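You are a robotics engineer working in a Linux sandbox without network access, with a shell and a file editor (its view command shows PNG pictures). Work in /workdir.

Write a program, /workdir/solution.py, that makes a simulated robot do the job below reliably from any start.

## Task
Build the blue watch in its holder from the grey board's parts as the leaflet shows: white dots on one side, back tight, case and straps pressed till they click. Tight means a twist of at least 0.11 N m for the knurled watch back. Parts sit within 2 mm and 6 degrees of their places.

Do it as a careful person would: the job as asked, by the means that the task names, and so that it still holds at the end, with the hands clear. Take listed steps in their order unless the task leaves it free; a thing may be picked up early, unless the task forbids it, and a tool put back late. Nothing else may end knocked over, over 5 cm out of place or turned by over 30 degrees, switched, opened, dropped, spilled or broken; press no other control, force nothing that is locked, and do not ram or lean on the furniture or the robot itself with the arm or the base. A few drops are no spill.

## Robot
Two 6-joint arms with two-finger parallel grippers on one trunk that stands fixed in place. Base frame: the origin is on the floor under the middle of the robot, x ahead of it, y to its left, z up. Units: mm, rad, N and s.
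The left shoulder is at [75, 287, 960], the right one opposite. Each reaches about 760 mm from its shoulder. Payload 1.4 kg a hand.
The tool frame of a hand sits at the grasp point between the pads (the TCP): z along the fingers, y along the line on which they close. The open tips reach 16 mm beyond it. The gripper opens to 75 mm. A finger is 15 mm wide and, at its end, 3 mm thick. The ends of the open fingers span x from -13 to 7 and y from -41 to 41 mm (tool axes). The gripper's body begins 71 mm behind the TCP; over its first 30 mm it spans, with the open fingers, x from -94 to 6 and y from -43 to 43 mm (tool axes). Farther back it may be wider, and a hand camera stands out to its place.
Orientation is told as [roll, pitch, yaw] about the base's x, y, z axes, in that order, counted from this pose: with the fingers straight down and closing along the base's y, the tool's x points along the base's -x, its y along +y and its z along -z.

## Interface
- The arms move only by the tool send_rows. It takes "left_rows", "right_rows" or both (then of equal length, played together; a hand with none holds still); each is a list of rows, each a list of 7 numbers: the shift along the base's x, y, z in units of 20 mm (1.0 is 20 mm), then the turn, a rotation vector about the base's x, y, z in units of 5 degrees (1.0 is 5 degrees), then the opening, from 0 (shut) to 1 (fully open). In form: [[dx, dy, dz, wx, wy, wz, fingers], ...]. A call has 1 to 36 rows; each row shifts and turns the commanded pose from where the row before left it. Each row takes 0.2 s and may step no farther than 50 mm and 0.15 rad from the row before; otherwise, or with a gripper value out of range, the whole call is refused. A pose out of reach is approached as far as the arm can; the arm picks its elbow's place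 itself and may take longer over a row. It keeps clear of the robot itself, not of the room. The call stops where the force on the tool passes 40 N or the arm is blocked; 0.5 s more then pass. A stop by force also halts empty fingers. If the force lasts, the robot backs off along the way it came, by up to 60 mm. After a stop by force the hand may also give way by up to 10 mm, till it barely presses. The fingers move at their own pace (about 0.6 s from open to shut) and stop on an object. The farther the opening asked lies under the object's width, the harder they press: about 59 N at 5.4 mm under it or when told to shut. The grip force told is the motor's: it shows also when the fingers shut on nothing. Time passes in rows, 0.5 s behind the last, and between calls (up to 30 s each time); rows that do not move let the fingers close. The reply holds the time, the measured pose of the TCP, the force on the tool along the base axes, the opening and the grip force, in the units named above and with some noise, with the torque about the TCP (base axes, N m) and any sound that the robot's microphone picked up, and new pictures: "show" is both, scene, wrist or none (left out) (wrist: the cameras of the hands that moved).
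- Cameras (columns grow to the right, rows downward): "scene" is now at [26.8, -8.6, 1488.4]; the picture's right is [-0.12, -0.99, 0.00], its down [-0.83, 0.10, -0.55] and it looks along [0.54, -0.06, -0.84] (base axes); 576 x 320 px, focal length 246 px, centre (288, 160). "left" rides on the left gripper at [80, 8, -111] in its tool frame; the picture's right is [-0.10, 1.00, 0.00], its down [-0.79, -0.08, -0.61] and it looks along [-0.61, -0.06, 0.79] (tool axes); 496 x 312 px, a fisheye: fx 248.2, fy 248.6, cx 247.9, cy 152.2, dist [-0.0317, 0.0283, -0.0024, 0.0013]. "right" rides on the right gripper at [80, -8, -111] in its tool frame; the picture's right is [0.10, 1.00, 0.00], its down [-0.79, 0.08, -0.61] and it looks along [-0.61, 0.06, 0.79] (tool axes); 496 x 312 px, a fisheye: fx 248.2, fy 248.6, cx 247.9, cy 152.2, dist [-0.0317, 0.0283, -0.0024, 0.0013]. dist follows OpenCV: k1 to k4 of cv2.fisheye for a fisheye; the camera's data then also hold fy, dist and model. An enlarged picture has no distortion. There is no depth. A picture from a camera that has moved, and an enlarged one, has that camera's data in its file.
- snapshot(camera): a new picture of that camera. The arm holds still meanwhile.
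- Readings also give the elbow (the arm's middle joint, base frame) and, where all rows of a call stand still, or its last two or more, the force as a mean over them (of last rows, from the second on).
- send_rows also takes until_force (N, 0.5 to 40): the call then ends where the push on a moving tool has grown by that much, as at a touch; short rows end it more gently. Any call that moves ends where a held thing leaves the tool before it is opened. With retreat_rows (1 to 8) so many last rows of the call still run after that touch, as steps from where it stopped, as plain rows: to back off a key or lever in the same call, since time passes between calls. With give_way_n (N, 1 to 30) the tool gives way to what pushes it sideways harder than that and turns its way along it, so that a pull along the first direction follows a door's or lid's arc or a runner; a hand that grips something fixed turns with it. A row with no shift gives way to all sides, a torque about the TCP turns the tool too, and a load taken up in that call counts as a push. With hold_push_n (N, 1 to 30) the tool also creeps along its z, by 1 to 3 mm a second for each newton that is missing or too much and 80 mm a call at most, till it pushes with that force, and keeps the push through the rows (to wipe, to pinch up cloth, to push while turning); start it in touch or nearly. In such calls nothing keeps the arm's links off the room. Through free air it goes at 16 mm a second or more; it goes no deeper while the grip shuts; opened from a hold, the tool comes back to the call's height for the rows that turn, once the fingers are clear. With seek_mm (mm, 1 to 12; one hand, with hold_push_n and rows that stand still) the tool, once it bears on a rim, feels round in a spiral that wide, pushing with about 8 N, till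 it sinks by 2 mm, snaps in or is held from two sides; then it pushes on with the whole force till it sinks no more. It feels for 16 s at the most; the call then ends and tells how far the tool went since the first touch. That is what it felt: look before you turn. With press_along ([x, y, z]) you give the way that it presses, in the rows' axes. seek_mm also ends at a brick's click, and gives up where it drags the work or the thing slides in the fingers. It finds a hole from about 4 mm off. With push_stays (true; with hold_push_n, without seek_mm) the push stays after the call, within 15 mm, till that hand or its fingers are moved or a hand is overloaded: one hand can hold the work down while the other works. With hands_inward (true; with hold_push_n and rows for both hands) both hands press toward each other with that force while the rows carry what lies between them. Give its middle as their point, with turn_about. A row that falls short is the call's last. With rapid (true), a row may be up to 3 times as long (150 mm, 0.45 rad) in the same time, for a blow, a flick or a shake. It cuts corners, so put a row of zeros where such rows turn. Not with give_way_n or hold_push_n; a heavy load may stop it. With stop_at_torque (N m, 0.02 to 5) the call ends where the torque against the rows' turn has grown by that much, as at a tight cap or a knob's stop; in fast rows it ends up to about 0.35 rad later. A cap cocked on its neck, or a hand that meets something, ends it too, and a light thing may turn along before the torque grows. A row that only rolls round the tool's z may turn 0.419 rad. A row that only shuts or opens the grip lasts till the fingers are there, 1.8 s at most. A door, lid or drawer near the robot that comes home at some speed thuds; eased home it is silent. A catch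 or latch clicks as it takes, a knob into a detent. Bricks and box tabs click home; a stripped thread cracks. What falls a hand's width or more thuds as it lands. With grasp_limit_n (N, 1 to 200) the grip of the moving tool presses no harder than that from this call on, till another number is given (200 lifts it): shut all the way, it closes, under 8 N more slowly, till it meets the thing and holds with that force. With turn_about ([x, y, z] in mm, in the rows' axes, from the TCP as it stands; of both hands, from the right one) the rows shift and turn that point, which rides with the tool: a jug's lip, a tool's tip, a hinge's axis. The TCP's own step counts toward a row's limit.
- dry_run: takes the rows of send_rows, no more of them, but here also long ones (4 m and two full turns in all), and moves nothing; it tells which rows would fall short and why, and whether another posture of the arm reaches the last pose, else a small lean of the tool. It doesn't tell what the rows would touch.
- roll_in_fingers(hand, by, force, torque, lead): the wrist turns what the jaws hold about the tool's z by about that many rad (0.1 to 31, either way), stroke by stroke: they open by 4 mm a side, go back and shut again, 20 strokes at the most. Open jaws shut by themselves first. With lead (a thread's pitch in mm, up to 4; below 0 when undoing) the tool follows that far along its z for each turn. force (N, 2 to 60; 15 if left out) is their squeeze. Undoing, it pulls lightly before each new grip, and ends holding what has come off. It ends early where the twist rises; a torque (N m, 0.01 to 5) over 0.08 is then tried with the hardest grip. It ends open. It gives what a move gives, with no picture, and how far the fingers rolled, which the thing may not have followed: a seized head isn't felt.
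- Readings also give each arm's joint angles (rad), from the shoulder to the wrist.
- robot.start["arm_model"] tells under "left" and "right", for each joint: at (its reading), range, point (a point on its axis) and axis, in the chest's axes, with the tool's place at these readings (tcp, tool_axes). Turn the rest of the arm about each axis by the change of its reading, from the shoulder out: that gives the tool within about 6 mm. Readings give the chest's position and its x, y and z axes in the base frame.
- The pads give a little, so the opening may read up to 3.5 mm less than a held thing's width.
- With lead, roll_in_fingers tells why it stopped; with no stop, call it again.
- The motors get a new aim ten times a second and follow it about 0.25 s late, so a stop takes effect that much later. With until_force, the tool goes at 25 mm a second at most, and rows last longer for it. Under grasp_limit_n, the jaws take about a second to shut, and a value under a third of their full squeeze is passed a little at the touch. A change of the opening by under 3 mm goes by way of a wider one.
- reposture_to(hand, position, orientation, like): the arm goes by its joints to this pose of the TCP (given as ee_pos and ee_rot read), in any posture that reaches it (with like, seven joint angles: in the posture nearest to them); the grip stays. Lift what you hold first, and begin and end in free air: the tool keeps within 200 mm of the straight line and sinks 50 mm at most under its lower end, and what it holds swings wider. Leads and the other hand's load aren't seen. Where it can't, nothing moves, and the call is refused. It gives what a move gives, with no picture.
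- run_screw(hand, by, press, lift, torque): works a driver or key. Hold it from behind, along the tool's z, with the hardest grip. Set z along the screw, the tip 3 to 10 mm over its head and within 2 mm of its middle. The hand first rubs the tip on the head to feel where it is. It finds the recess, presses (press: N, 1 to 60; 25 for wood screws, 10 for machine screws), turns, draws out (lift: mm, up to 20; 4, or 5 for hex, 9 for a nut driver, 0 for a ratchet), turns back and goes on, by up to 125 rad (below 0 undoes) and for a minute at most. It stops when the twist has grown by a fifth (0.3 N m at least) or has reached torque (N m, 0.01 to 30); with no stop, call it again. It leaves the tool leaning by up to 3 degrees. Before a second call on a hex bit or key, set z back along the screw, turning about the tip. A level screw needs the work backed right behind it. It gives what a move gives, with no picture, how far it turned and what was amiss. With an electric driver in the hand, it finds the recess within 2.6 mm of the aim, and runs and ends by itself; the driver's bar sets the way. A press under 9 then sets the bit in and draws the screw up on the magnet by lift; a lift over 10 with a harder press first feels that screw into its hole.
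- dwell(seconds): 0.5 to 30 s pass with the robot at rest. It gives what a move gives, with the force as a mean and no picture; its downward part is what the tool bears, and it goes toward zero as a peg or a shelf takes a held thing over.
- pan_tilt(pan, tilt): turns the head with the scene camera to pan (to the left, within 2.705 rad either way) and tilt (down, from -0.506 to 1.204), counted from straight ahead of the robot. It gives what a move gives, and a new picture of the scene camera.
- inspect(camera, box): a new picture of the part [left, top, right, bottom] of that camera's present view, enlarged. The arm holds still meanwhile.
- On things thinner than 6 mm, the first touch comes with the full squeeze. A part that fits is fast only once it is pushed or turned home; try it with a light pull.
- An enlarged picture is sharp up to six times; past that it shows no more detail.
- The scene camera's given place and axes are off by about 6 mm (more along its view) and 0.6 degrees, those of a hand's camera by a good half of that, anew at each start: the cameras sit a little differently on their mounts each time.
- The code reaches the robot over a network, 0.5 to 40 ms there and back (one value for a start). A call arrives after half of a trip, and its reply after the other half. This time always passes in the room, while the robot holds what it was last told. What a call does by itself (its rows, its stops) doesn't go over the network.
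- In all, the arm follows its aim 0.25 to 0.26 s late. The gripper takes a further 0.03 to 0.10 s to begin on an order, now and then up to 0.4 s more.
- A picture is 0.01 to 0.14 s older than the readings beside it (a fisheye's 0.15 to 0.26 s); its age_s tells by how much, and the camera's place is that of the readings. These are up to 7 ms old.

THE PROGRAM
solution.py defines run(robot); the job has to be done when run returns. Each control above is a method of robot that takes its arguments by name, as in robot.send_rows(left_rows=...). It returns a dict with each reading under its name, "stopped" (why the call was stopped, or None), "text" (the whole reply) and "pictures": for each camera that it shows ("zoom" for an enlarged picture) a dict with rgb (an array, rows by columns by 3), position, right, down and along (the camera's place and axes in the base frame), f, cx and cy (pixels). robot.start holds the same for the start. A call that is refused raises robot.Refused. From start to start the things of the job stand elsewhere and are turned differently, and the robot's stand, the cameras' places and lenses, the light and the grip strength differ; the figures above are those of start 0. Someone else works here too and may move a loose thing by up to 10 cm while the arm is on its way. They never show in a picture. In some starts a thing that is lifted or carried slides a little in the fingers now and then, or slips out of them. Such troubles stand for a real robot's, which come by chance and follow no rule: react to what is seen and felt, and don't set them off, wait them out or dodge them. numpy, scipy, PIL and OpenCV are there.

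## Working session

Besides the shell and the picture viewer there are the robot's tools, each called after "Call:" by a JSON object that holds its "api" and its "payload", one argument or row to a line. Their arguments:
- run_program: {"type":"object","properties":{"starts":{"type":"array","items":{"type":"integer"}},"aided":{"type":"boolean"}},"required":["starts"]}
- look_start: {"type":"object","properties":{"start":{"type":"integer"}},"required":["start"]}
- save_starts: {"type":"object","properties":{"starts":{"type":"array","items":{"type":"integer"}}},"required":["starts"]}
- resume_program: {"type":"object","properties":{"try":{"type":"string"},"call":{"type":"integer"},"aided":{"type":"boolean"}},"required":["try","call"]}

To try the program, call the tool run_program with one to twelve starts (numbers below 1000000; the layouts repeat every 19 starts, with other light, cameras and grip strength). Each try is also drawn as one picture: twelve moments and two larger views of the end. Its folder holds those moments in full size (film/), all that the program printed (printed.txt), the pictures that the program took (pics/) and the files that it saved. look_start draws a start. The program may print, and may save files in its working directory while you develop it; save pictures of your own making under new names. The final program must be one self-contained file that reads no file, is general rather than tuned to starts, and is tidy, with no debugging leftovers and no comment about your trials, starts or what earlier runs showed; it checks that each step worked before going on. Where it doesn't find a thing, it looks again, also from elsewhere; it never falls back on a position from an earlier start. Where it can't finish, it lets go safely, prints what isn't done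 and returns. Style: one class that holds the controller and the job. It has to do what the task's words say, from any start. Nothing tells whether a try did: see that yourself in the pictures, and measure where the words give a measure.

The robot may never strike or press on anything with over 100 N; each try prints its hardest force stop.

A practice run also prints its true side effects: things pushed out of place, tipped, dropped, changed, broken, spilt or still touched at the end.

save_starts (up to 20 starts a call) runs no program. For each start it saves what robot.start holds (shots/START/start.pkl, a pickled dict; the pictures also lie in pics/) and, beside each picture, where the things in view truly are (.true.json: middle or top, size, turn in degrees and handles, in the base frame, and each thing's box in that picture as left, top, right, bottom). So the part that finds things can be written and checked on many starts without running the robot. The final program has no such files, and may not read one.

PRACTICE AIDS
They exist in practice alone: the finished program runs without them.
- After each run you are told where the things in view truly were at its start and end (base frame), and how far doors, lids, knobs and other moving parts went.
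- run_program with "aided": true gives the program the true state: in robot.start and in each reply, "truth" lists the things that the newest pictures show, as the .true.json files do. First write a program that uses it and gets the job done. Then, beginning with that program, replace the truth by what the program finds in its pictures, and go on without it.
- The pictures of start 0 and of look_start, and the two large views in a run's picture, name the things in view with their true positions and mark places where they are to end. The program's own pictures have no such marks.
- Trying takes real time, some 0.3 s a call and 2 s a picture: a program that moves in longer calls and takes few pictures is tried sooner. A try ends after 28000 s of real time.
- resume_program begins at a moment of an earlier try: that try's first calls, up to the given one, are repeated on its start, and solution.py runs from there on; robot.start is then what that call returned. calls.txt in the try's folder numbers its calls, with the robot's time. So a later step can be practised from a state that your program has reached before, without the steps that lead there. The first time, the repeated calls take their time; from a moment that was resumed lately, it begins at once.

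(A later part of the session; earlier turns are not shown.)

```bash
cd /workdir && sed -n 225,450p src/d_job.py
```

```text
    def set_fingers(self, hand, opening):
        self.openings[hand] = opening
        self.send(hand, [np.zeros(6)] * 3)

    def park(self, hand):
        if norm(self.tool(hand)[:3, 3] - PARKED[hand][:3, 3]) > 30:
            self.rise(hand, CARRY_HEIGHT + 40)
            self.travel(hand, PARKED[hand])

    # ---- looking

    def scene_view(self, centre, width):
        """The scene camera's enlarged picture, so many of its pixels wide, around a point."""
        whole = self.scene_picture
        size = np.array(whole['rgb'].shape[1::-1])
        x, y, z = apply(inv(camera_pose(whole)), np.array([centre], float))[0]
        extent = size * width / size[0]
        corner = np.clip(np.array([whole['cx'], whole['cy']]) + whole['f'] * np.array([x, y]) / z - extent / 2, 0, size - extent)
        picture = self.call('inspect', camera='scene', box=np.r_[corner, corner + extent].tolist())['pictures']['zoom']
        return make_view(picture, camera_pose(picture), 15)

    def hand_view(self, hand, centre, radius, masked=True):
        """A hand camera's enlarged picture of a ball around a point."""
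        whole, tool = self.robot.start['pictures'][hand], self.tool(hand)
        camera = tool @ self.mounts[hand]
        size = np.array(whole['rgb'].shape[1::-1])
        ray = apply(inv(camera), np.array([centre], float))[0]
        aside = ray[:2] / norm(ray[:2]) * np.arctan2(norm(ray[:2]), ray[2])
        extent = np.clip(2 * whole['f'] * np.arctan(radius / norm(ray)), size[0] / 6, size[1])
        corner = np.clip(np.array([whole['cx'], whole['cy']]) + whole['f'] * aside - extent / 2, 0, size - extent)
        picture = self.call('inspect', camera=hand, box=np.r_[corner, corner + extent].tolist())['pictures']['zoom']
        view = make_view(picture, camera, 5)
        if masked:
            mask_fingers(view, tool, self.reply[hand + '_width'])
        return view

    def seat(self, name):
        """Where a part belongs: the bezel and the case in the holder, the others on the case as it lies."""
        return self.places['holder'] @ (np.eye(4) if name == 'bezel' else self.case_shift) @ PARTS[name].seat

    def things(self, without=()):
        """The shapes and poses of all that lies on the table or in the holder."""
        poses = {**self.places, **{name: self.seat(name) for name in self.built}}
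        return [(SHAPES[name], where) for name, where in poses.items() if name not in without]

    def hiding(self, where, *names):
        """The parts, other than the named ones, that may hide a thing at a pose."""
        others = [(thing, place) for thing, place in self.things((*names, 'board', 'leaflet', 'holder'))
                  if norm(place[:2, 3] - where[:2, 3]) < 150]
        if self.held and self.held.name not in names:
            others.append((SHAPES[self.held.name], self.tool(self.held.hand) @ self.held.pose))
        return others

    def survey(self):
        """Finds the holder, the board and the leaflet with the scene camera."""
        for hand in HANDS:
            self.park(hand)
        for pan, tilt, width in ((0, 1.05, 330), (0, 0.95, 420), (0.4, 1.0, 420), (-0.4, 1.0, 420)):
            self.scene_picture = self.call('pan_tilt', pan=pan, tilt=tilt)['pictures']['scene']
            centre = apply(pose(yaw=np.degrees(pan)), np.array([[520, 0, TABLE]]))[0]
            views = [self.scene_view(centre, width)]
            found = {}
            for name, foot in FEET.items():
                guesses = [pose(centre + (0, 0, foot), yaw) for yaw in range(0, 360, 6)]
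                rough = levelled(search(views, SHAPES[name], guesses, (200, 400), LYING_FLAT, tries=4)[0])
                close = [self.scene_view(rough[:3, 3], SHAPES[name].high[0] + 80)]
                found[name] = better(*(search(close, SHAPES[name], [rough @ pose(yaw=yaw)], 6, LYING_FLAT, tries=1)
                                       for yaw in (0, 180)))
            if min(score for _, score in found.values()) > 1.4:
                self.places.update({name: levelled(where) for name, (where, _) in found.items()})
                holder = self.places['holder'][:3, 3]
                guesses = [pose(holder + (90, 90, 0), yaw, -54) for yaw in spread(24, 4)]
                self.places['leaflet'] = search(views, SHAPES['leaflet'], guesses, (100, 200), (10, 10, 0.3, 2, 2, 10))[0]
                self.edge = self.edge or holder[0] - TABLE_IN_FRONT
                return
        raise RuntimeError('the holder and the board are not to be seen')

    def ground(self, place):
        """The height of what lies under a place: the table, the board or the holder's plate."""
        for name in FEET:
            plate, (x, y, _) = SHAPES[name].solids[0], apply(inv(self.places[name]), np.array([place], float))[0]
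            if abs(x) < plate.high[0] and abs(y) < plate.high[1]:
                return TABLE + FEET[name] + plate.high[2]
        return TABLE

    def register(self, hand, name, view, reach, turn=0):
        """Corrects an arm's reckoned pose by its camera's view of the holder or the board; tells if it saw it."""
        known = self.places[name]
        leans = spread(turn / 2, 4) if turn > 6 else [0]
        guesses = [known @ pose((0, 0, z), yaw, pitch, roll)
                   for z in spread(reach / 4, 5) for yaw in spread(turn, 2.5) for pitch in leans for roll in leans]
        where, score = search([view], SHAPES[name], guesses, reach, (reach,) * 3 + (turn + 1,) * 3, self.hiding(known), 2 + int(turn / 2))
        if score > 1.3:
            self.correct(hand, known @ inv(where))
            view.camera = known @ inv(where) @ view.camera
        return score > 1.3

    def overlook(self, hand):
        """Brings a hand's camera high over the holder or the board."""
        centre = self.places[HANDS[hand]][:3, 3]
        yaw = -60 if hand == 'left' else np.degrees(np.arctan2(*(centre - ARM_BASE[hand])[1::-1]))
        self.travel(hand, pose(centre + (0, 0, 120), yaw) @ pose((-45, 0, 0), pitch=-20) @ DOWN)

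    def calibrate(self, hand):
        """Learns where a hand's camera sits against its fingers, and where the arm truly is."""
        self.errors[hand], self.openings[hand] = NO_ERROR, 45.0
        self.overlook(hand)
        for aside in (30, -60, 30):
            tool = self.tool(hand)
            view = self.hand_view(hand, apply(tool, np.array([[0, 0, 2]]))[0], 42, masked=False)
            shift, score = finger_shift(view, tool, self.reply[hand + '_width'])
            if score > 0.55:
                self.mounts[hand] = pose(shift) @ self.mounts[hand]
                break
            self.travel(hand, pose((0, aside, 0)) @ tool)
        else:
            raise RuntimeError(f'the {hand} fingers are not to be seen')
        for turn in (5, 9, 12):
            if self.register(hand, HANDS[hand], self.hand_view(hand, self.places[HANDS[hand]][:3, 3], 190), 40, turn):
                return self.park(hand)
        raise RuntimeError(f'the {hand} camera does not find the {HANDS[hand]}')

    def table_views(self):
        """Pictures of the table with their middles: first from the scene camera, then from each hand."""
        board = self.places['board'][:3, 3]
        for aside in (0, 300, -250):
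            yield self.scene_view(board + (0, aside, 0), 192), board + (0, aside, 0)
        for hand, name in HANDS.items():
            self.overlook(hand)
            view = self.hand_view(hand, self.places[name][:3, 3], 250)
            self.park(hand)
            yield view, np.r_[board[0], self.places[name][1, 3], TABLE]

    def spot_on_rests(self):
        """Notes the parts that lie on their rests on the board, and forgets where the others were."""
        views = [self.scene_view(self.places['board'][:3, 3], 192)]
        for name, spec in PARTS.items():
            self.places.pop(name, None)
            if spec.home is not None and name not in self.built:
                where, score = search(views, SHAPES[name], [self.places['board'] @ spec.home], 8, LYING_FLAT, tries=1)
                if score > 1.1:
                    self.places[name] = levelled(where)

    def spot(self, name):
        """Looks for a part anywhere on the table in front of the board's far edge."""
        thing, best = SHAPES[name], (None, 0.0)
        for view, middle in self.table_views():
            guesses = [pose(middle + (-10, 0, 3), yaw) for yaw in (range(0, 360, 10) if thing.turns else [0])]
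            where, score = search([view], thing, guesses, (155, 290), LYING_FLAT, tries=5)
            ray = where[:3, 3] - view.camera[:3, 3]
            best = better(best, (pose(ray * (self.ground(where[:3, 3]) - where[2, 3]) / ray[2]) @ levelled(where), score))
            if score > 1.35:
                break
        if best[1] > 1.0:
            self.places[name] = best[0]

    def see(self, hand, name, reach):
        """Measures a lying part with a hand's camera. One that lies flat also tells the arm its height."""
        thing, known = SHAPES[name], self.places[name]
        others = self.hiding(known, name)
        views = [self.hand_view(hand, apply(known, (thing.low + thing.high)[None] / 2)[0], thing.size / 2 + reach + 5)]
        yaws = spread(0.6 * reach, 5) if thing.turns else [0]
        guesses = [known @ pose((0, 0, z), yaw) for z in spread(reach / 3, 3) for yaw in yaws]
        where, score = search(views, thing, guesses, reach, (5, 5, 5, 3, 3, 5), others)
        if score < 1.65:
            guesses = [levelled(known) @ pose((0, 0, z), yaw, pitch, roll) for z in (-6, 0, 6) for yaw in yaws
                       for pitch in spread(12, 12) for roll in spread(12, 12)]
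            where, score = better((where, score), search(views, thing, guesses, reach, (5, 5, 5, 8, 8, 5), others, 6))
        if score < 1.15:
            raise RuntimeError(f'the {name} is not where it was')
        if tilt_of(where) < 3.5:
            lift = pose((0, 0, known[2, 3] - where[2, 3]))
            self.correct(hand, lift)
            where = lift @ levelled(where)
        self.places[name] = where

    def see_held(self, view):
        """Measures the pose of the held part in the fingers; tells if it saw it."""
        thing, tool = SHAPES[self.held.name], self.tool(self.held.hand)
        known = tool @ self.held.pose
        where, score = search([view], thing, [known], 2.5, (2, 2, 2, 2, 2, 2), tries=1)
        if score < 1.3:
            pivot = tool @ pose((0, 0, 14))
            guesses = [pivot @ pose((0, 0, z), pitch=lean) @ inv(pivot) @ known for z in spread(4, 2) for lean in spread(20, 5)]
            where, score = better((where, score), search([view], thing, guesses, 10, (3, 3, 3, 4, 4, 4)))
        if score > 0.9:
            self.held.pose = inv(tool) @ where
        return score > 0.9

    def see_watch(self, name, reach):
        """Looks at a part's seat, and measures the holder, the case in it and a held part in that one picture."""
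        centre = (self.seat(name) + self.seat('case'))[:3, 3] / 2
        if self.held:
            centre[2] = (self.tool('left') @ self.held.pose)[2, 3] - 4
        view = self.hand_view('left', centre, 62)
        if not self.register('left', 'holder', view, reach):
            raise RuntimeError('the holder is not where it was')
        if self.held and not self.see_held(view):
            raise RuntimeError(f'the {name} does not sit in the fingers as it should')
        if 'case' in self.built and name != 'case':
            self.see_case(view, closed='strap' in name)
        return view

    def see_case(self, view, closed):
        """Measures how the case lies in the holder, where it has some play."""
        seat = self.places['holder'] @ PARTS['case'].seat
        thing, left_out = (SHAPES['closed case'], ('case', 'back')) if closed else (SHAPES['case'], ('case',))
        where, score = search([view], thing, [seat], 3 if closed else 2, (1, 1, 0.2, 0.15, 0.15, 1), self.hiding(seat, *left_out), 1)
        if score < 0.7 and self.reply['left_width'] > 45:
            raise RuntimeError('the case has left its seat')
        self.note_case(where)

    def note_case(self, where):
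        shift = inv(self.places['holder']) @ where
        self.case_shift = pose((*shift[:2, 3], 0), yaw_of(shift))

    # ---- planning

    def strain(self, hand, tools):
        """A cost for each tool pose that grows toward the end of the arm's reach and of the wrist's range."""
        cost = 0
        for height in (0, 30):
            q, spare = inverse(hand, raised(tools, height), self.errors[hand])
            room = (WRIST_LIMITS - np.abs(q[..., 3:])).min(-1)
            cost = np.maximum(cost, np.where((spare < RESERVE) | (room < 0.05), np.inf,
                                             6 * ramp(spare, 35, RESERVE) ** 2 + 4 * ramp(room, 0.3, 0.05) ** 2))
```

```bash
cd /workdir && cat src/a_geometry.py src/b_shapes.py
```

```text
"""Builds the blue watch in its holder.

The scene camera finds the things roughly. The right hand brings each part to a spot that both
arms reach, and the left hand puts it into the holder. All fine work is steered by fitting the
known outlines of holder, parts and fingers to enlarged pictures of the hand cameras.
Lengths are in mm. Poses are 4 x 4 matrices; a thing's frame sits in the middle of its underside.
"""
from types import SimpleNamespace

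import cv2
import numpy as np
from numpy.linalg import inv, norm
from scipy.optimize import least_squares
from scipy.spatial.transform import Rotation


# ---------------------------------------------------------------------------------- geometry

def pose(place=(0, 0, 0), yaw=0.0, pitch=0.0, roll=0.0):
    """A pose from a place and angles in degrees."""
    matrix = np.eye(4)
    matrix[:3, :3] = Rotation.from_euler('xyz', [roll, pitch, yaw], degrees=True).as_matrix()
    matrix[:3, 3] = place
    return matrix


def from_twist(twist):
    matrix = np.eye(4)
    matrix[:3, :3] = Rotation.from_rotvec(twist[3:]).as_matrix()
    matrix[:3, 3] = twist[:3]
    return matrix


def difference(goal, start):
    """The shift and the rotation vector, in base axes, that lead from one pose to another."""
    turn = Rotation.from_matrix(goal[:3, :3] @ start[:3, :3].T).as_rotvec()
    return np.r_[goal[:3, 3] - start[:3, 3], turn]


def apply(matrix, points):
    return points @ np.swapaxes(matrix[..., :3, :3], -1, -2) + matrix[..., None, :3, 3]


def raised(matrix, height):
    return pose((0, 0, height)) @ matrix


def yaw_of(matrix):
    return np.degrees(np.arctan2(matrix[1, 0], matrix[0, 0]))


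def tilt_of(matrix):
    return np.degrees(np.arccos(np.clip(matrix[2, 2], -1, 1)))


def levelled(matrix):
    return pose(matrix[:3, 3], yaw_of(matrix))


def lattice(*axes):
    return np.stack(np.meshgrid(*axes, indexing='ij'), -1).reshape(-1, len(axes)).astype(float)


def spread(reach, step):
    """Evenly spaced values from -reach to reach, zero among them."""
    count = int(round(reach / step))
    return np.arange(-count, count + 1) * step


# -------------------------------------------------------------------------------- kinematics

DOWN = pose(pitch=180)                      # the tool with its fingers straight down
ARM_BASE = {'left': np.array([60.0, 300, 960]), 'right': np.array([60.0, -300, 960])}
SHOULDER, UPPER_ARM, FOREARM, ELBOW_BEND, WRIST = 20.0, 264.0, 252.2, 0.241, 74.0
WRIST_TO_TCP = np.array([44.0, 0, 166.4])
WRIST_LIMITS = np.array([1.536, 1.536, 2.059])

# How a tool stands off its readings: a shift, its lean about and across the arm's direction,
# and an offset of the last joint.
NO_ERROR = np.zeros(6)


def leant(hand, tools, lean):
    """Tool poses leant about their TCP, by angles about and across the direction in which the arm reaches."""
    ahead = (tools[..., :3, 3] - ARM_BASE[hand]) * (1, 1, 0)
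    turns = (lean[0] * ahead + lean[1] * np.cross((0, 0, 1), ahead)) / norm(ahead, axis=-1, keepdims=True)
    tools = tools.copy()
    tools[..., :3, :3] = Rotation.from_rotvec(turns.reshape(-1, 3)).as_matrix().reshape(*turns.shape, 3) @ tools[..., :3, :3]
    return tools


def forward(hand, q, error=NO_ERROR):
    """The tool's pose for the joints (azimuth, shoulder, elbow, wrist pitch, roll and yaw)."""
    pitch, forearm = q[1] + q[2] + q[3] - np.pi, q[1] + q[2] - ELBOW_BEND
    out = SHOULDER + UPPER_ARM * np.sin(q[1]) + FOREARM * np.sin(forearm) - WRIST * np.sin(pitch)
    up = UPPER_ARM * np.cos(q[1]) + FOREARM * np.cos(forearm) - WRIST * np.cos(pitch)
    wrist = from_twist(np.r_[out, 0, up, Rotation.from_euler('YXZ', [pitch, q[4], q[5] + error[5]]).as_rotvec()])
    tool = pose(ARM_BASE[hand], np.degrees(q[0])) @ wrist @ DOWN @ pose(WRIST_TO_TCP)
    return pose(error[:3]) @ leant(hand, tool, error[3:5])


def inverse(hand, tools, error=NO_ERROR, reserve=0.0):
    """The joints for one or many tool poses, and by how much the arm could stretch farther.

    The joints leave the arm at least a reserve to stretch, even if they then fall short.
    """
    tools = leant(hand, pose(-error[:3]) @ tools, -error[3:5])
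    axes = tools[..., :3, :3]
    x, y, z = np.moveaxis(tools[..., :3, 3] - axes @ WRIST_TO_TCP - ARM_BASE[hand], -1, 0)
    azimuth = np.arctan2(y, x)
    cos, sin = np.cos(azimuth)[..., None], np.sin(azimuth)[..., None]
    axes = axes @ DOWN[:3, :3]
    ahead, across = cos * axes[..., 0, :] + sin * axes[..., 1, :], cos * axes[..., 1, :] - sin * axes[..., 0, :]
    pitch = np.arctan2(ahead[..., 2], axes[..., 2, 2])
    roll, yaw = -np.arcsin(across[..., 2]), np.arctan2(across[..., 0], across[..., 1])
    out, up = np.hypot(x, y) - SHOULDER + WRIST * np.sin(pitch), z + WRIST * np.cos(pitch)
    spare = UPPER_ARM + FOREARM - np.hypot(out, up)
    span = UPPER_ARM + FOREARM - np.maximum(spare, reserve)
    bend = np.arccos(np.clip((span ** 2 - UPPER_ARM ** 2 - FOREARM ** 2) / (2 * UPPER_ARM * FOREARM), -1, 1))
    shoulder = np.arctan2(out, up) - np.arctan2(FOREARM * np.sin(bend), UPPER_ARM + FOREARM * np.cos(bend))
    elbow = bend + ELBOW_BEND
    q = np.stack([azimuth, shoulder, elbow, pitch + np.pi - shoulder - elbow, roll, yaw - error[5]], -1)
    return q, spare


# ------------------------------------------------------------------------------------ shapes

def box(x, y, z, edges='tbv', colour=None):
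    """A block over three ranges. Its edges that show: t(op), b(ottom), v(ertical)."""
    low, high = np.sort(np.array([x, y, z], float), 1).T
    return SimpleNamespace(radius=None, low=low, high=high, edges=edges, colour=colour)


def tube(radius, z, bore=0.0, at=(0, 0), edges='tbi', colour=None):
    """An upright cylinder. Its circles that show: t(op), b(ottom), i and j (the bore's top and bottom)."""
    at = np.array(at, float)
    return SimpleNamespace(radius=radius, bore=bore, at=at, low=np.r_[at - radius, z[0]],
                           high=np.r_[at + radius, z[1]], edges=edges, colour=colour)


def distance(solids, points):
    """How far points lie outside a group of solids; below zero inside."""
    nearest = np.full(points.shape[:-1], np.inf)
    for solid in solids:
        gaps = np.maximum(solid.low - points, points - solid.high)
        if solid.radius:
            gaps[..., 0] = norm(points[..., :2] - solid.at, axis=-1) - solid.radius
            gaps[..., 1] = solid.bore - solid.radius - gaps[..., 0] if solid.bore else -np.inf
        nearest = np.minimum(nearest, norm(np.maximum(gaps, 0), axis=-1) + np.minimum(gaps.max(-1), 0))
    return nearest


def shadowed(solids, eye, points, margin):
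    """Which points the solids, grown by a margin, hide from the eye."""
    rays = eye - points + 1e-9
    hidden = np.zeros(len(points), bool)
    for solid in solids:
        if solid.high[2] - solid.low[2] < 0.3:
            continue
        a, b = (solid.low - margin - points) / rays, (solid.high + margin - points) / rays
        enter, leave = np.maximum(np.minimum(a, b).max(1), 0), np.minimum(np.maximum(a, b).min(1), 1)
        hit = leave > enter
        if solid.radius:
            start, way = points[:, :2] - solid.at, rays[:, :2]
            closest = np.clip(-(start * way).sum(1) / (way * way).sum(1), enter, leave)
            r0, r1, r2 = (norm(start + t[:, None] * way, axis=1) for t in (closest, enter, leave))
            hit &= (r0 < solid.radius + margin) & (np.maximum(r1, r2) > solid.bore - margin)
        hidden |= hit
    return hidden


def along_lines(lines, step):
    """Points along pairs of ends, each followed by its direction."""
    rows = [np.zeros((0, 6))]
    for a, b in np.array(lines, float):
        count = max(1, int(norm(b - a) / step))
        share = (np.arange(count)[:, None] + 0.5) / count
        rows.append(np.c_[a + share * (b - a), np.tile((b - a) / norm(b - a), (count, 1))])
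    return np.vstack(rows)


def edge_points(solid, step):
    (x0, y0, z0), (x1, y1, z1) = solid.low, solid.high
    if solid.radius:
        circles = dict(t=(solid.radius, z1), b=(solid.radius, z0), i=(solid.bore, z1), j=(solid.bore, z0))
        rows = [np.zeros((0, 6))]
        for r, z in (circles[edge] for edge in solid.edges if circles[edge][0]):
            a = np.linspace(0, 2 * np.pi, max(16, int(2 * np.pi * r / step)), endpoint=False)
            rows.append(np.c_[solid.at + r * np.c_[np.cos(a), np.sin(a)], a * 0 + z, -np.sin(a), np.cos(a), a * 0])
        return np.vstack(rows)
    corners = [(x0, y0), (x1, y0), (x1, y1), (x0, y1)]
    lines = []
    for a, b in zip(corners, corners[1:] + corners[:1]):
        kinds = dict(t=(a + (z1,), b + (z1,)), b=(a + (z0,), b + (z0,)), v=(a + (z0,), a + (z1,)))
        lines += [kinds[edge] for edge in solid.edges]
    return along_lines(lines, step)


def thinned(rows, count):
    return rows[np.unique(np.linspace(0, len(rows) - 1, count).astype(int))] if len(rows) else rows


def shape(colour, solids, step=1.0, marks=(), contrast=0.5, turns=True):
    """A rigid thing with the points at which it shows edges and colours.

    Each of its paints is a weight, a colour and points. Its own colour counts for it on its top
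    faces and, by the given contrast, against it on the ground around it. Marks tell its ends apart.
    """
    low, high = np.min([s.low for s in solids], 0), np.max([s.high for s in solids], 0)
    border = 0.1 * (high - low)[:2].min()
    spots = lattice(*(np.linspace(a - 2 * border, b + 2 * border, 67) for a, b in zip(low[:2], high[:2])), [0])
    gap, coloured = np.full(len(spots), np.inf), np.zeros(len(spots), bool)
    for solid in sorted(solids, key=lambda s: s.high[2]):
        outside = distance([solid], np.c_[spots[:, :2], np.full(len(spots), solid.high[2])])
        coloured[outside <= 0], spots[outside <= 0, 2] = solid.colour is None, solid.high[2]
        gap = np.minimum(gap, outside)
    around = (gap > border) & (gap < 2 * border)
    paints = [(1.0, colour, thinned(spots[coloured], 61)), (-contrast, colour, thinned(spots[around], 41))]
    paints += [(weight, name, np.array([place], float)) for weight, name, place in marks]
    return SimpleNamespace(solids=solids, edges=np.vstack([edge_points(s, step) for s in solids]), paints=paints,
                           low=low, high=high, size=(high - low)[:2].max(), turns=turns)


def strap(length, extras, marks):
    """A strap's frame sits in its slot, and it runs along -y."""
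    return shape('blue', [box((-9.95, 9.95), (-5.85, 6.05), (0, 4.4)), box((-9.34, 9.34), (-length, -6.6), (0, 3), 't'),
                          box((-5.22, 5.22), (-2.2, 2.2), (4.4, 4.41), 't', 'other')] + extras, marks=marks)


def knurled_back(z, colour=None):
    return [tube(18, (z, z + 2.4), edges='', colour=colour), tube(20.68, (z + 2.56, z + 6.09), edges='tb', colour=colour),
            tube(19.52, (z + 6.09, z + 7), edges='t', colour=colour), tube(12.95, (z + 7, z + 7.01), edges='t', colour=colour)]


ENDS = (-1, 1)
CORNERS = [(x, y) for x in ENDS for y in ENDS]
HOLES = np.arange(7) * 7 - 85.95
CASE = [tube(20.17, (4.19, 11.86), 18.57), tube(19.4, (0, 4.19), 18.57, edges=''),
        tube(18.57, (0, 1.32), 13.09, edges='i'), tube(13.09, (0, 1.22), edges='', colour='other'),
        tube(2.01, (9.54, 9.56), at=(0, -22.62), edges='t', colour='other'),
        *(box((-9.92, 9.92), (19.3 * y, 25.39 * y), (5.23, 9.54)) for y in ENDS),
        *(box((-7.95, 7.95), (25.39 * y, 35.38 * y), (4.45, 5.97)) for y in ENDS),
        *(box((-4.6, 4.6), (30.56 * y, 33.58 * y), (5.97, 10.43), 't', 'other') for y in ENDS)]
SHAPES = {
    'holder': shape('pale', [
        box((-34.63, 34.63), (-124, 124), (-1.7, 10.3), 't'), tube(27.03, (10.3, 13.44), edges='t'),
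        tube(4.94, (10.3, 10.4), 3.56, (-22.1, -60.25), 'ti', 'other'),
        *(tube(2.93, (13.44, 15.7), at=(17.21 * x, 17.21 * y), edges='b') for x, y in CORNERS),
        *(tube(1.75, (15.7, 17.03), at=(17.21 * x, 17.21 * y), edges='t') for x, y in CORNERS),
        *(tube(1.6, (13.44, 24.2), at=(11.9 * x, 22.7 * y), edges='') for x, y in CORNERS),
        *(box((-5.98, 5.98), (23.5 * y, 35.38 * y), (10.3, 19.17), 'tv') for y in ENDS),
        *(box((-5.43, 5.43), (40 * y, 119.4 * y), (10.3, 21.2)) for y in ENDS)], 1.5,
        [(0.1, 'dark', (-22.1 + 3 * x, -60.25 + 3 * y, 10.3)) for x, y in CORNERS]),
    'board': shape('pale', [
        box((-95, 95), (-125, 125), (0, 6), 't'), box((-93, -84), (28, 123), (6, 6.1), 't'),
        tube(12.5, (6, 14), at=(55.7, 0), edges='tb', colour='other')], 2.5, [(0.3, 'black', (55.7, 0, 14))]),
    'leaflet': shape('pale', [box((0, 325), (-210, 210), (-1, 0), 't')], 8.0),
    'bezel': shape('orange', [tube(21.02, (0.2, 4.94), 19.67), tube(19.67, (0, 0.7), 15.43, edges='i'),
                              tube(15.43, (0, 0.6), edges='', colour='other')], turns=False),
    'case': shape('blue', CASE, marks=[(0.15, 'pale', (0, -22.62, 9.6)), (-0.15, 'pale', (0, 22.62, 9.6))]),
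    'display': shape('pale', [
        tube(17.52, (2.3, 3.3), edges='t'), tube(16, (0, 2.3), edges=''),
        box((-5.46, 7.92), (-13.09, 7.42), (3.3, 7.89), 't'), box((-6.36, 8.58), (7.42, 13.71), (3.3, 7.89), 't', 'other'),
        tube(3.8, (3.3, 7.69), at=(-10.77, -0.95), edges='t', colour='other'),
        *(tube(0.9, (3.3, 3.32), at=pad, edges='t', colour='other') for pad in ((-13, 5.66), (-7.67, 7.32)))],
        marks=[(0.1, 'amber', (x, 10.5, 7.9)) for x in (-3, 1, 5)], contrast=0.0),
    'ring': shape('yellow', [tube(17.54, (0, 4.25), 15.93, edges='tbij')], turns=False),
    'back': shape('pale', knurled_back(0), contrast=0.0, turns=False),
    'closed case': shape('blue', CASE + knurled_back(9.56, 'other')),
    'buckle strap': strap(61.53, [tube(1.95, (3, 3.02), at=(0, -10.07), edges='t', colour='other'),
                                  box((-11.02, 11.02), (-74.26, -61.53), (0, 3.05), 't', 'other')],
                          [(0.15, 'pale', (0, -10.07, 3)), (-0.3, 'blue', (0, -70, 3))]),
    'holed strap': strap(99.64, [tube(1.21, (3, 3.02), at=(0, y), edges='t', colour='other') for y in HOLES],
                         [(0.08, 'dark', (0, y, 3)) for y in HOLES] + [(0.2, 'dark', (0, 0, 4.4))]),
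}

# One finger's outline as its camera sees it, and three sections through the finger, in tool axes
# with y counted from the pad.
FINGER_OUTLINE = np.array([(7, 15.8, -31.2), (6.8, 7.66, -11.3), (6.7, 2.97, 15.2), (6.5, 1.75, 16.6),
                           (6, 0, 16), (-4.8, 0, 15.85), (-26.8, 0, -11)])
FINGER_SECTIONS = np.array([[(x, y, z) for x in (back, 6.5) for y in (0, thickness)]
                            for back, thickness, z in ((-4.8, 3, 16), (-27, 7.7, -11), (-76, 32, -71))])


def on_fingers(points, width):
    """Points of one finger, mirrored onto both at this opening."""
    points = points + (0, width / 2, 0)
    return np.stack([points * (1, -1, 1), points])
```

```bash
cd /workdir && cat src/c_vision.py; cat hooks.py; cat f.sh s.sh mk.sh x0.py
```

```text
# ------------------------------------------------------------------------------------ vision

def ramp(value, low, high):
    return np.clip((value - low) / (high - low), 0, 1)


def camera_pose(picture):
    matrix = np.eye(4)
    matrix[:3, :3] = Rotation.from_matrix(np.c_[picture['right'], picture['down'], picture['along']]).as_matrix()
    matrix[:3, 3] = picture['position']
    return matrix


def make_view(picture, camera, gloom):
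    """An enlarged picture with the pose of its camera. Gloom is the brightness under which colours fade."""
    image = picture['rgb'].astype(np.float32)
    return SimpleNamespace(image=image, smooth=cv2.GaussianBlur(image, (0, 0), 0.7), camera=camera, f=picture['f'],
                           centre=np.array([picture['cx'], picture['cy']]) - 0.5,
                           clear=np.ones(image.shape[:2], np.uint8), gloom=gloom, maps={})


def project(view, points):
    """The pixels of points that are given in the camera's frame."""
    return view.centre + view.f * points[..., :2] / np.maximum(points[..., 2:], 1)


def pixels_per_mm(view, where):
    return view.f / norm(where[:3, 3] - view.camera[:3, 3])


def colour_map(image, colour, gloom):
    """How well each pixel shows a colour, from 0 to 1."""
    r, g, b = cv2.split(image)
    top, bottom = np.maximum(np.maximum(r, g), b), np.minimum(np.minimum(r, g), b)
    if colour == 'blue':
        return ramp((b - r) / (b + r + gloom), 0.15, 0.35)
    if colour == 'orange':
        lit = ramp((r - g) / (r + g + 15), 0.18, 0.26) * ramp(r - g, 40, 70)
        return np.maximum(lit, ramp((r - g) / (r + g + gloom), 0.3, 0.38))
    if colour == 'yellow':
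        depth, hue = (g - b) / (g + b + gloom), g / (r + 1)
        faint = ramp(depth, 0.1, 0.22) * ramp(hue, 0.68, 0.76) * ramp(g, 40, 80)
        return np.maximum(faint, ramp(depth, 0.42, 0.55) * ramp(hue, 0.5, 0.6))
    if colour == 'amber':
        return ramp((r - b) / (r + b + gloom), 0.2, 0.4) * ramp(g / (r + 1), 0.5, 0.6)
    if colour == 'pale':
        return ramp(bottom / (top + 1), 0.45, 0.6) * ramp(top / gloom, 3.3, 5.3)
    if colour == 'black':
        return 1 - ramp(top, 40, 70)
    return ramp(1 - top / (cv2.dilate(top, np.ones((7, 7))) + 1), 0.05, 0.3)


def feature_map(view, kind, blur):
    """A colour map, or for 'edges' each pixel's edge direction as a vector of twice its angle."""
    blur = max(0.7, round(blur * 2) / 2)
    if (kind, blur) not in view.maps:
        if kind == 'edges':
            image = cv2.GaussianBlur(view.image, (0, 0), blur) * (blur / 8)
            gx, gy = cv2.Sobel(image, -1, 1, 0), cv2.Sobel(image, -1, 0, 1)
            xx, xy, yy = (gx * gx).sum(2), (gx * gy).sum(2), (gy * gy).sum(2)
            found = np.dstack([xx - yy, 2 * xy]) * (view.clear / (xx + yy + 0.6 * view.gloom))[..., None]
        else:
            found = cv2.GaussianBlur(colour_map(view.smooth, kind, view.gloom) * view.clear, (0, 0), blur)
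        view.maps[kind, blur] = found
    return view.maps[kind, blur]


def unhidden(view, thing, where, points, others):
    """Which of a thing's points neither it nor the other things hide."""
    seen = ~shadowed(thing.solids, (inv(where) @ view.camera)[:3, 3], points, -0.08)
    for other, place in others:
        seen &= ~shadowed(other.solids, (inv(place) @ view.camera)[:3, 3], apply(inv(place) @ where, points), 0.3)
    return seen


def in_picture(view, pixels):
    height, width = view.clear.shape
    column, row = np.round(pixels).astype(int).T
    inside = (column > 4) & (column < width - 5) & (row > 4) & (row < height - 5)
    return inside & (view.clear[np.clip(row, 0, height - 1), np.clip(column, 0, width - 1)] > 0)


def edge_pixels(view, to_camera, edges):
    """The pixels of edge points and the edges' normals there."""
    pixels = project(view, apply(to_camera, edges[:, :3]))
    way = project(view, apply(to_camera, edges[:, :3] + 0.1 * edges[:, 3:])) - pixels
    return pixels, way[:, ::-1] * (-1, 1) / (norm(way, axis=1, keepdims=True) + 1e-9)


def scan(view, thing, where, shifts, grain, others=()):
    """Scores a thing at a pose under many shifts: up to 1 for its edges and 1 for its colours.

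    Under small shifts only the points in the picture count, otherwise all that face the camera.
    """
    to_camera = inv(view.camera) @ where
    moves = (shifts @ view.camera[:3, :3]).T.astype(np.float32)
    blur = 0.4 * grain * pixels_per_mm(view, where)

    def counted(points):
        seen = unhidden(view, thing, where, points, others)
        return seen & in_picture(view, project(view, apply(to_camera, points))) if shifts.max() < 16 else seen

    def sample(kind, points):
        x, y, z = apply(to_camera, points).T.astype(np.float32)[:, :, None] + moves[:, None]
        z = np.float32(view.f) / np.maximum(z, 1)
        column, row = view.centre.astype(np.float32)
        return cv2.remap(feature_map(view, kind, blur), x * z + column, y * z + row, cv2.INTER_LINEAR)

    scores = np.zeros(len(shifts))
    edges = thing.edges[counted(thing.edges[:, :3])]
    edges = edges if len(shifts) == 1 else thinned(edges, 200 if len(shifts) < 3000 else 100)
    if len(edges) > 15:
        x, y = edge_pixels(view, to_camera, edges)[1].T.astype(np.float32)
        found = sample('edges', edges[:, :3])
        scores += ((x * x - y * y) @ found[..., 0] + 2 * x * y @ found[..., 1]) / len(edges)
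    for weight, colour, points in thing.paints:
        points = points[counted(points)]
        if weight and len(points):
            scores += weight * sample(colour, points).mean(0)
    return scores


def nearest_edges(view, pixels, normals, window):
    """How far along each normal the likeliest edge lies, and a weight for its strength."""
    steps = np.arange(-window - 2.0, window + 3)
    profile = 0
    for aside in (-1.5, 0, 1.5):
        at = (pixels + aside * normals[:, ::-1] * (1, -1))[:, None] + steps[:, None] * normals[:, None]
        profile += cv2.remap(view.smooth, at.astype(np.float32), None, cv2.INTER_LINEAR, borderMode=cv2.BORDER_REPLICATE)
    slope = norm(profile[:, 2:] - profile[:, :-2], axis=2) / 3
    before, peak, after, steps = slope[:, :-2], slope[:, 1:-1], slope[:, 2:], steps[2:-2]
    weight = ((peak >= before) & (peak > after) & (peak > 4)) * peak / (peak + 15)
    best = np.arange(len(pixels)), (weight * np.exp(-0.5 * (steps / (0.8 * window)) ** 2)).argmax(1)
    fraction = 0.5 * (before - after)[best] / np.minimum((before - 2 * peak + after)[best], -1e-6)
    return steps[best[1]] + np.clip(fraction, -0.5, 0.5), weight[best]


def edge_misses(view, where, edges, window):
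    """A row for each edge point in the picture: how its pixel moves with the pose, its miss, strength and scale."""
    to_camera, window = inv(view.camera) @ where, max(2, int(window * pixels_per_mm(view, where)))
    pixels, normals = edge_pixels(view, to_camera, edges)
    seen = in_picture(view, pixels)
    if seen.sum() < 15:
        return np.zeros((0, 9))
    points, pixels, normals = edges[seen, :3], pixels[seen], normals[seen]
    slopes = np.stack([((project(view, apply(to_camera, points + step)) - pixels) * normals).sum(1) * 100
                       for step in np.eye(3) / 100], 1)
    miss, strength = nearest_edges(view, pixels, normals, window)
    return np.c_[slopes, np.cross(points, slopes), miss, strength, np.full(len(miss), max(0.35 * window, 0.7))]


def fit(views, thing, where, doubt, others=(), windows=(1.5, 1.0, 0.6, 0.4, 0.3)):
    """Moves a pose onto the pictures' edges. Doubt is how far it may be off: 3 lengths, 3 angles in degrees."""
    prior = np.diag(1 / (np.array(doubt) * ([1] * 3 + [np.pi / 180] * 3)) ** 2)
    total = np.zeros(6)
    for window in windows:
        visible = [thing.edges[unhidden(view, thing, where, thing.edges[:, :3], others)] for view in views]
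        for _ in range(2):
            rows = np.vstack([edge_misses(view, where, edges, window) for view, edges in zip(views, visible)])
            slopes, (miss, strength, scale), change = rows[:, :6], rows[:, 6:].T, np.zeros(6)
            for _ in range(6):
                weights = 0.5 * strength / (1 + ((miss - slopes @ change) / scale) ** 2) ** 2
                change = np.linalg.solve(slopes.T * weights @ slopes + prior, slopes.T * weights @ miss - prior @ total)
            where, total = where @ from_twist(change), total + change
    return where


def agreement(views, thing, where, others=()):
    return np.mean([scan(view, thing, where, np.zeros((1, 3)), 0.5, others)[0] for view in views])


def better(*findings):
    return max(findings, key=lambda finding: finding[1])


def search(views, thing, guesses, reach, doubt, others=(), tries=3):
    """The best pose within reach of the guesses, which differ in turn or height, and its score."""
    reach = np.broadcast_to(reach, 2)
    grain = max(np.sqrt(reach.prod()) / 80, min(reach.min() / 20, thing.size / 25), 0.5 / pixels_per_mm(views[0], guesses[0]), 0.4)
    shifts = lattice(spread(reach[0], grain), spread(reach[1], grain), [0])
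    if reach.min() > 40:
        nearby = SimpleNamespace(solids=[], edges=thing.edges[:0],
                                 paints=[(1, thing.paints[0][1], lattice(spread(18, 6), spread(18, 6), [4]))])
        shifts = shifts[scan(views[0], nearby, guesses[0], shifts, grain) > 0.03]
        if len(shifts) < 2:
            return guesses[0], 0.0
    scores = np.array([sum(scan(view, thing, guess, shifts, grain, others) for view in views) for guess in guesses])
    best = guesses[0], 0.0
    for _ in range(tries):
        index, shift = np.unravel_index(scores.argmax(), scores.shape)
        where = pose(shifts[shift]) @ guesses[index]
        alike = [norm(guess[:3, :3] - where[:3, :3]) < 0.8 and abs(guess[2, 3] - where[2, 3]) < 1.9 for guess in guesses]
        scores[np.ix_(alike, norm(shifts - shifts[shift], axis=1) < thing.size / 8)] = -np.inf
        where = fit(views, thing, where, doubt, others, [w for w in (2.5 * grain, 1.5 * grain, grain) if w > 1.5])
        where = fit(views, thing, where, doubt, others)
        best = better(best, (where, agreement(views, thing, where, others)))
    return best


def finger_shift(view, tool, width):
    """By how much, in tool axes, the camera sits off its assumed place, and the share of outline found."""
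    edges = np.vstack([along_lines(list(zip(line, line[1:])), 1.0) for line in on_fingers(FINGER_OUTLINE, width)])
    fingers = SimpleNamespace(solids=[], edges=edges, paints=[])
    shifts = lattice(*[spread(10.5, 0.75)] * 3) @ tool[:3, :3].T
    where = pose(shifts[scan(view, fingers, tool, shifts, 1.0).argmax()]) @ tool
    where = fit([view], fingers, where, (3, 3, 3, 0.01, 0.01, 0.01), windows=(1.0, 0.6, 0.4, 0.4))
    return (inv(where) @ tool)[:3, 3], agreement([view], fingers, where)


def mask_fingers(view, tool, width):
    for sections in on_fingers(FINGER_SECTIONS, width):
        pixels = project(view, apply(inv(view.camera) @ tool, sections))
        for piece in (pixels[:2], pixels[1:]):
            cv2.fillConvexPoly(view.clear, cv2.convexHull(np.round(piece).reshape(-1, 2).astype(np.int32)), 0)
    view.clear = cv2.erode(view.clear, np.ones((7, 7), np.uint8))



# ============ dev hooks
import pickle, os, time, sys, traceback, builtins
np.set_printoptions(suppress=True, linewidth=200, precision=2)
LOG = open('dev.txt', 'w'); NPIC = [0]; TRUTH = {}; DEEP = False; T0 = time.time()
def log(*a): builtins.print(*a, file=LOG, flush=True)
MISHAPS = [0, 3]; LIMIT = [2500]
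class Abort(Exception): pass
def print(*a):
    builtins.print(*a); log('PRINT', *a); MISHAPS[0] += a[0].startswith('Looking')
    if MISHAPS[0] >= MISHAPS[1]: raise Abort
def fmt(M): return f'{M[:3, 3].round(2)} rpy{Rotation.from_matrix(M[:3, :3]).as_euler("xyz", degrees=True).round(1)}'
def draw(view, thing, where, others, col=(0, 255, 0)):
    if not hasattr(view, 'im'): view.im = np.clip(255 * (view.image / 255.)**.8, 0, 255).astype('u1'); NPIC[0] += 1; view.n = NPIC[0]; view.rec = []
    e = thing.edges[unhidden(view, thing, where, thing.edges[:, :3], others)]
    uv = project(view, apply(inv(view.camera) @ where, e[:, :3]))
    for u in uv[in_picture(view, uv)]: cv2.circle(view.im, tuple(np.round(u * 16).astype(int)), 6, col, -1, cv2.LINE_AA, 4)
    os.makedirs('v', exist_ok=True); cv2.imwrite(f'v/{view.n:03}.jpg', view.im[:, :, ::-1], [1, 92])
NAMES = {id(v): k for k, v in SHAPES.items()}
_search = search
def search(views, thing, guesses, reach, doubt, others=(), tries=3):
    t = time.time(); where, score = _search(views, thing, guesses, reach, doubt, others, tries); t = time.time() - t
    for view in views:
        draw(view, thing, where, others, (0, 255, 0) if NAMES.get(id(thing)) not in ('holder', 'board') else (255, 0, 255))
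        view.rec.append(dict(name=NAMES.get(id(thing)), where=where, camera=view.camera.copy(), guesses=guesses, reach=reach, doubt=doubt, tries=tries, score=score, others=[(NAMES.get(id(o)), w) for o, w in others]))
        pickle.dump(dict(image=view.image.astype('u1'), f=view.f, centre=view.centre, clear=view.clear, rec=view.rec), open(f'v/{view.n:03}.pkl', 'wb'))
    log(f'   {[v.n for v in views]} search {NAMES.get(id(thing))} n={len(guesses)} r={reach} score {score:.2f} {fmt(where)} moved {(where - guesses[len(guesses) // 2])[:3, 3].round(2)} {t:.1f}s')
    return where, score
_finger_shift = finger_shift
def finger_shift(*a): r = _finger_shift(*a); log('   fingers', r[0], round(r[1], 2)); return r
class Spy:
    def __init__(s, robot): s.r = robot; s.start = robot.start; s.Refused = robot.Refused; s.n = 0
    def __getattr__(s, k):
        def f(**kw):
            o = getattr(s.r, k)(**kw); s.n += 1
            if (o.get('t') or 0) > LIMIT[0]: raise Abort
            for t in o.get('truth') or []:
                if isinstance(t, dict): TRUTH[t['name']] = (s.n, t.get('centre'), t.get('yaw'), t.get('tilt'))
            snd = {a: b for a, b in o.items() if not a.startswith(('left_', 'right_', 'chest', 'head pan', 'left joints', 'right joints')) and a not in ('stopped', 'text', 't', 'pictures', 'truth')}
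            if k in ('inspect', 'snapshot') and 'heard' not in o: return o
            snd = {a[:40]: str(b)[:90] for a, b in snd.items()}
            if 'stop_at_torque' in kw: log('  twist', o['left_ft_torque'], o['left_width'], o['left_grasp_force'])
            if o.get('stopped') or snd or k not in ('send_rows', 'inspect', 'pan_tilt'): log(f'  call {s.n} {k} t={o.get("t")}', 'stopped:', str(o.get('stopped'))[:120], snd, o.get('left_wrist_force'))
            return o
        return f
TN = {'holder': 'watch holder', 'board': 'watch kit board', 'bezel': 'orange bezel', 'case': 'blue watch case', 'display': 'round display board', 'ring': 'yellow retaining ring', 'back': 'knurled watch back', 'buckle strap': 'buckle strap', 'holed strap': 'holed strap'}
def traced(name):
    f = getattr(WatchBuilder, name)
    def g(self, *a, **k):
        n0 = self.robot.n
        if name not in ('settle', 'see_watch', 'let_go', 'plan'): log(f'{name}', *[x if isinstance(x, str) else round(x, 1) for x in a if isinstance(x, (str, int, float))], f'@call {n0} t={self.reply["t"]} real {time.time() - T0:.0f}')
        if name == 'let_go': t0 = self.tool(self.held.hand); hand = self.held.hand; log('  release', fmt(t0 @ self.held.pose), 'F', self.push(hand))
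        r = f(self, *a, **k)
        if name == 'let_go': log('  moved in release', (difference(self.tool(hand), t0) * [1, 1, 1, 57, 57, 57]).round(1))
        if name == 'see_watch': log('  seen', rel(self, a[0]) if self.held else '', 'case', fmt(self.case_shift))
        if name == 'settle' and a[2] < 1.6 and self.robot.n > n0: at = pose(a[5] if len(a) > 5 else (0, 0, 16)); log(f'  settle {r} in {self.robot.n - n0}: miss {difference(a[1] @ at, self.tool(a[0]) @ at) * [1, 1, 1, 57, 57, 57]} F {self.push(a[0])}')
        if name == 'take': log('  held', fmt(self.held.pose), 'w', self.reply[self.held.hand + '_width'], self.reply[self.held.hand + '_grasp_force'], 'tool', fmt(self.tool(self.held.hand) @ DOWN), 'true', TRUTH.get(TN[a[1]]))
        if name == 'calibrate': log('  errors', self.errors[a[0]] * [1, 1, 1, 57.3, 57.3, 57.3], 'mount', self.mounts[a[0]][:3, 3])
        if name == 'stroke': log('  turned', round(r), {k: TRUTH.get(TN[k], [0])[1:] for k in ('holder', 'case', 'display', 'back')})
        if name in ('screw', 'withdraw', 'mount'): log('  TRUTH', {k: TRUTH.get(TN[k]) for k in ['holder'] + self.built})
        if name == 'plan': log('  plan', a[0], round(r[1], 1))
        if name == 'examine': log('  RESULT', r[1], (difference(r[0], self.seat(a[0])) * [1, 1, 1, 57, 57, 57]).round(1), 'true', TRUTH.get(TN[a[0]]))
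        if name in ('press', 'nudge'):
            if DEEP: self.send('left', [np.zeros(6)] * 2); self.see_watch(a[0], 8)
            log('  clicked', self.clicked, 'F', self.reply['left_wrist_force'], 'tip', fmt(inv(self.seat(a[0])) @ self.tool('left') @ pose((.6, 0, 16)) @ DOWN))
        return r
    setattr(WatchBuilder, name, g)
for n in 'survey spot calibrate take put_down drop_in examine nudge see_watch settle let_go press screw stroke withdraw plan mount'.split(): traced(n)
def rel(b, name):
    d = difference(b.tool('left') @ b.held.pose, b.seat(name)); return d * [1, 1, 1, 57.3, 57.3, 57.3]
def shot(b, tag, cam='left', centre=None, radius=45):
    c = b.places['holder'][:3, 3] + (0, 0, 20) if centre is None else centre
    v = b.scene_view(c, 96) if cam == 'scene' else b.hand_view(cam, c, radius)
    NPIC[0] += 1; os.makedirs('v', exist_ok=True); v.n = NPIC[0]; v.im = np.clip(255 * (v.image / 255.)**.7, 0, 255).astype('u1'); v.rec = [dict(name='holder', where=b.places['holder'], camera=v.camera.copy())]
    cv2.imwrite(f'v/{v.n:03}.jpg', v.im[:, :, ::-1], [1, 92]); pickle.dump(dict(image=v.image.astype('u1'), f=v.f, centre=v.centre, clear=v.clear, rec=v.rec), open(f'v/{v.n:03}.pkl', 'wb')); log(f'   [{v.n}] shot {tag}')
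    return v
def views(b, tag, far=False):
    c = b.places['holder'][:3, 3] + (0, 0, 22); b.openings['left'] = 75.
    for yaw, lean, back, up in ((-90, 0, 0, 40), (-90, -30, 25, 50), (-10, -20, 15, 45), (60, -20, 15, 45), (60, 10, 0, 40)):
        b.travel('left', pose(c - back * pose(yaw=yaw)[:3, 0] + (0, 0, up), yaw, lean) @ DOWN); b.send('left', [np.zeros(6)] * 2)
        v = shot(b, tag, radius=105 if far else 55); b.register('left', 'holder', v, 12, 2.5)
_follow = WatchBuilder.follow; JL = open('joints.txt', 'w')
def follow(self, hand, path, *a, **k):
    q = self.joints(hand); r0 = np.delete(self.reply[hand + '_joint angles'], 2); _follow(self, hand, path, *a, **k); r1 = np.delete(self.reply[hand + '_joint angles'], 2)
    builtins.print(self.robot.n, hand[0], *(f'{x * 1000:.1f}' for x in np.r_[path[-1] - q, (r1 - r0) * ([-1, 1, 1, 1, 1, 1] if hand == 'left' else [1, 1, 1, 1, -1, -1])]), *self.reply[hand + '_wrist_force'], *self.reply[hand + '_ee_pos'], file=JL, flush=True)
WatchBuilder.follow = follow
def run(robot):
    try: WatchBuilder(Spy(robot)).build()
    except Abort: builtins.print('dev abort'); log('ABORT')
#!/bin/bash
# f.sh run from-regex n : full log
awk -v p="$2" '$0~p{f=1} f' runs/$1/dev.txt | grep -vE "${4:-xxxx}" | head -${3:-40} | sed -E 's/ +/ /g; s/stopped: //; s/\[ /[/g' | cut -c1-190
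#!/bin/bash
# s.sh run [from-regex] [n lines] : compact log
grep -vE 'search|shot|plan |  fingers|errors|^calibrate|^survey|moved in|TRUTH|settle|  seen|^mount' runs/$1/dev.txt | awk -v p="${2:-.}" '$0~p{f=1} f' | head -${3:-60} | sed -E 's/ +/ /g; s/stopped: //; s/\[ /[/g' | cut -c1-${4:-190}
#!/bin/bash
# ./mk.sh x.py : dev build ; ./mk.sh : final build
cd /workdir
if [ -n "$1" ]; then cat src/[a-z]_*.py hooks.py "$1" > solution.py; else cat src/[a-z]_*.py > solution.py; fi
python3 -m py_compile solution.py
```

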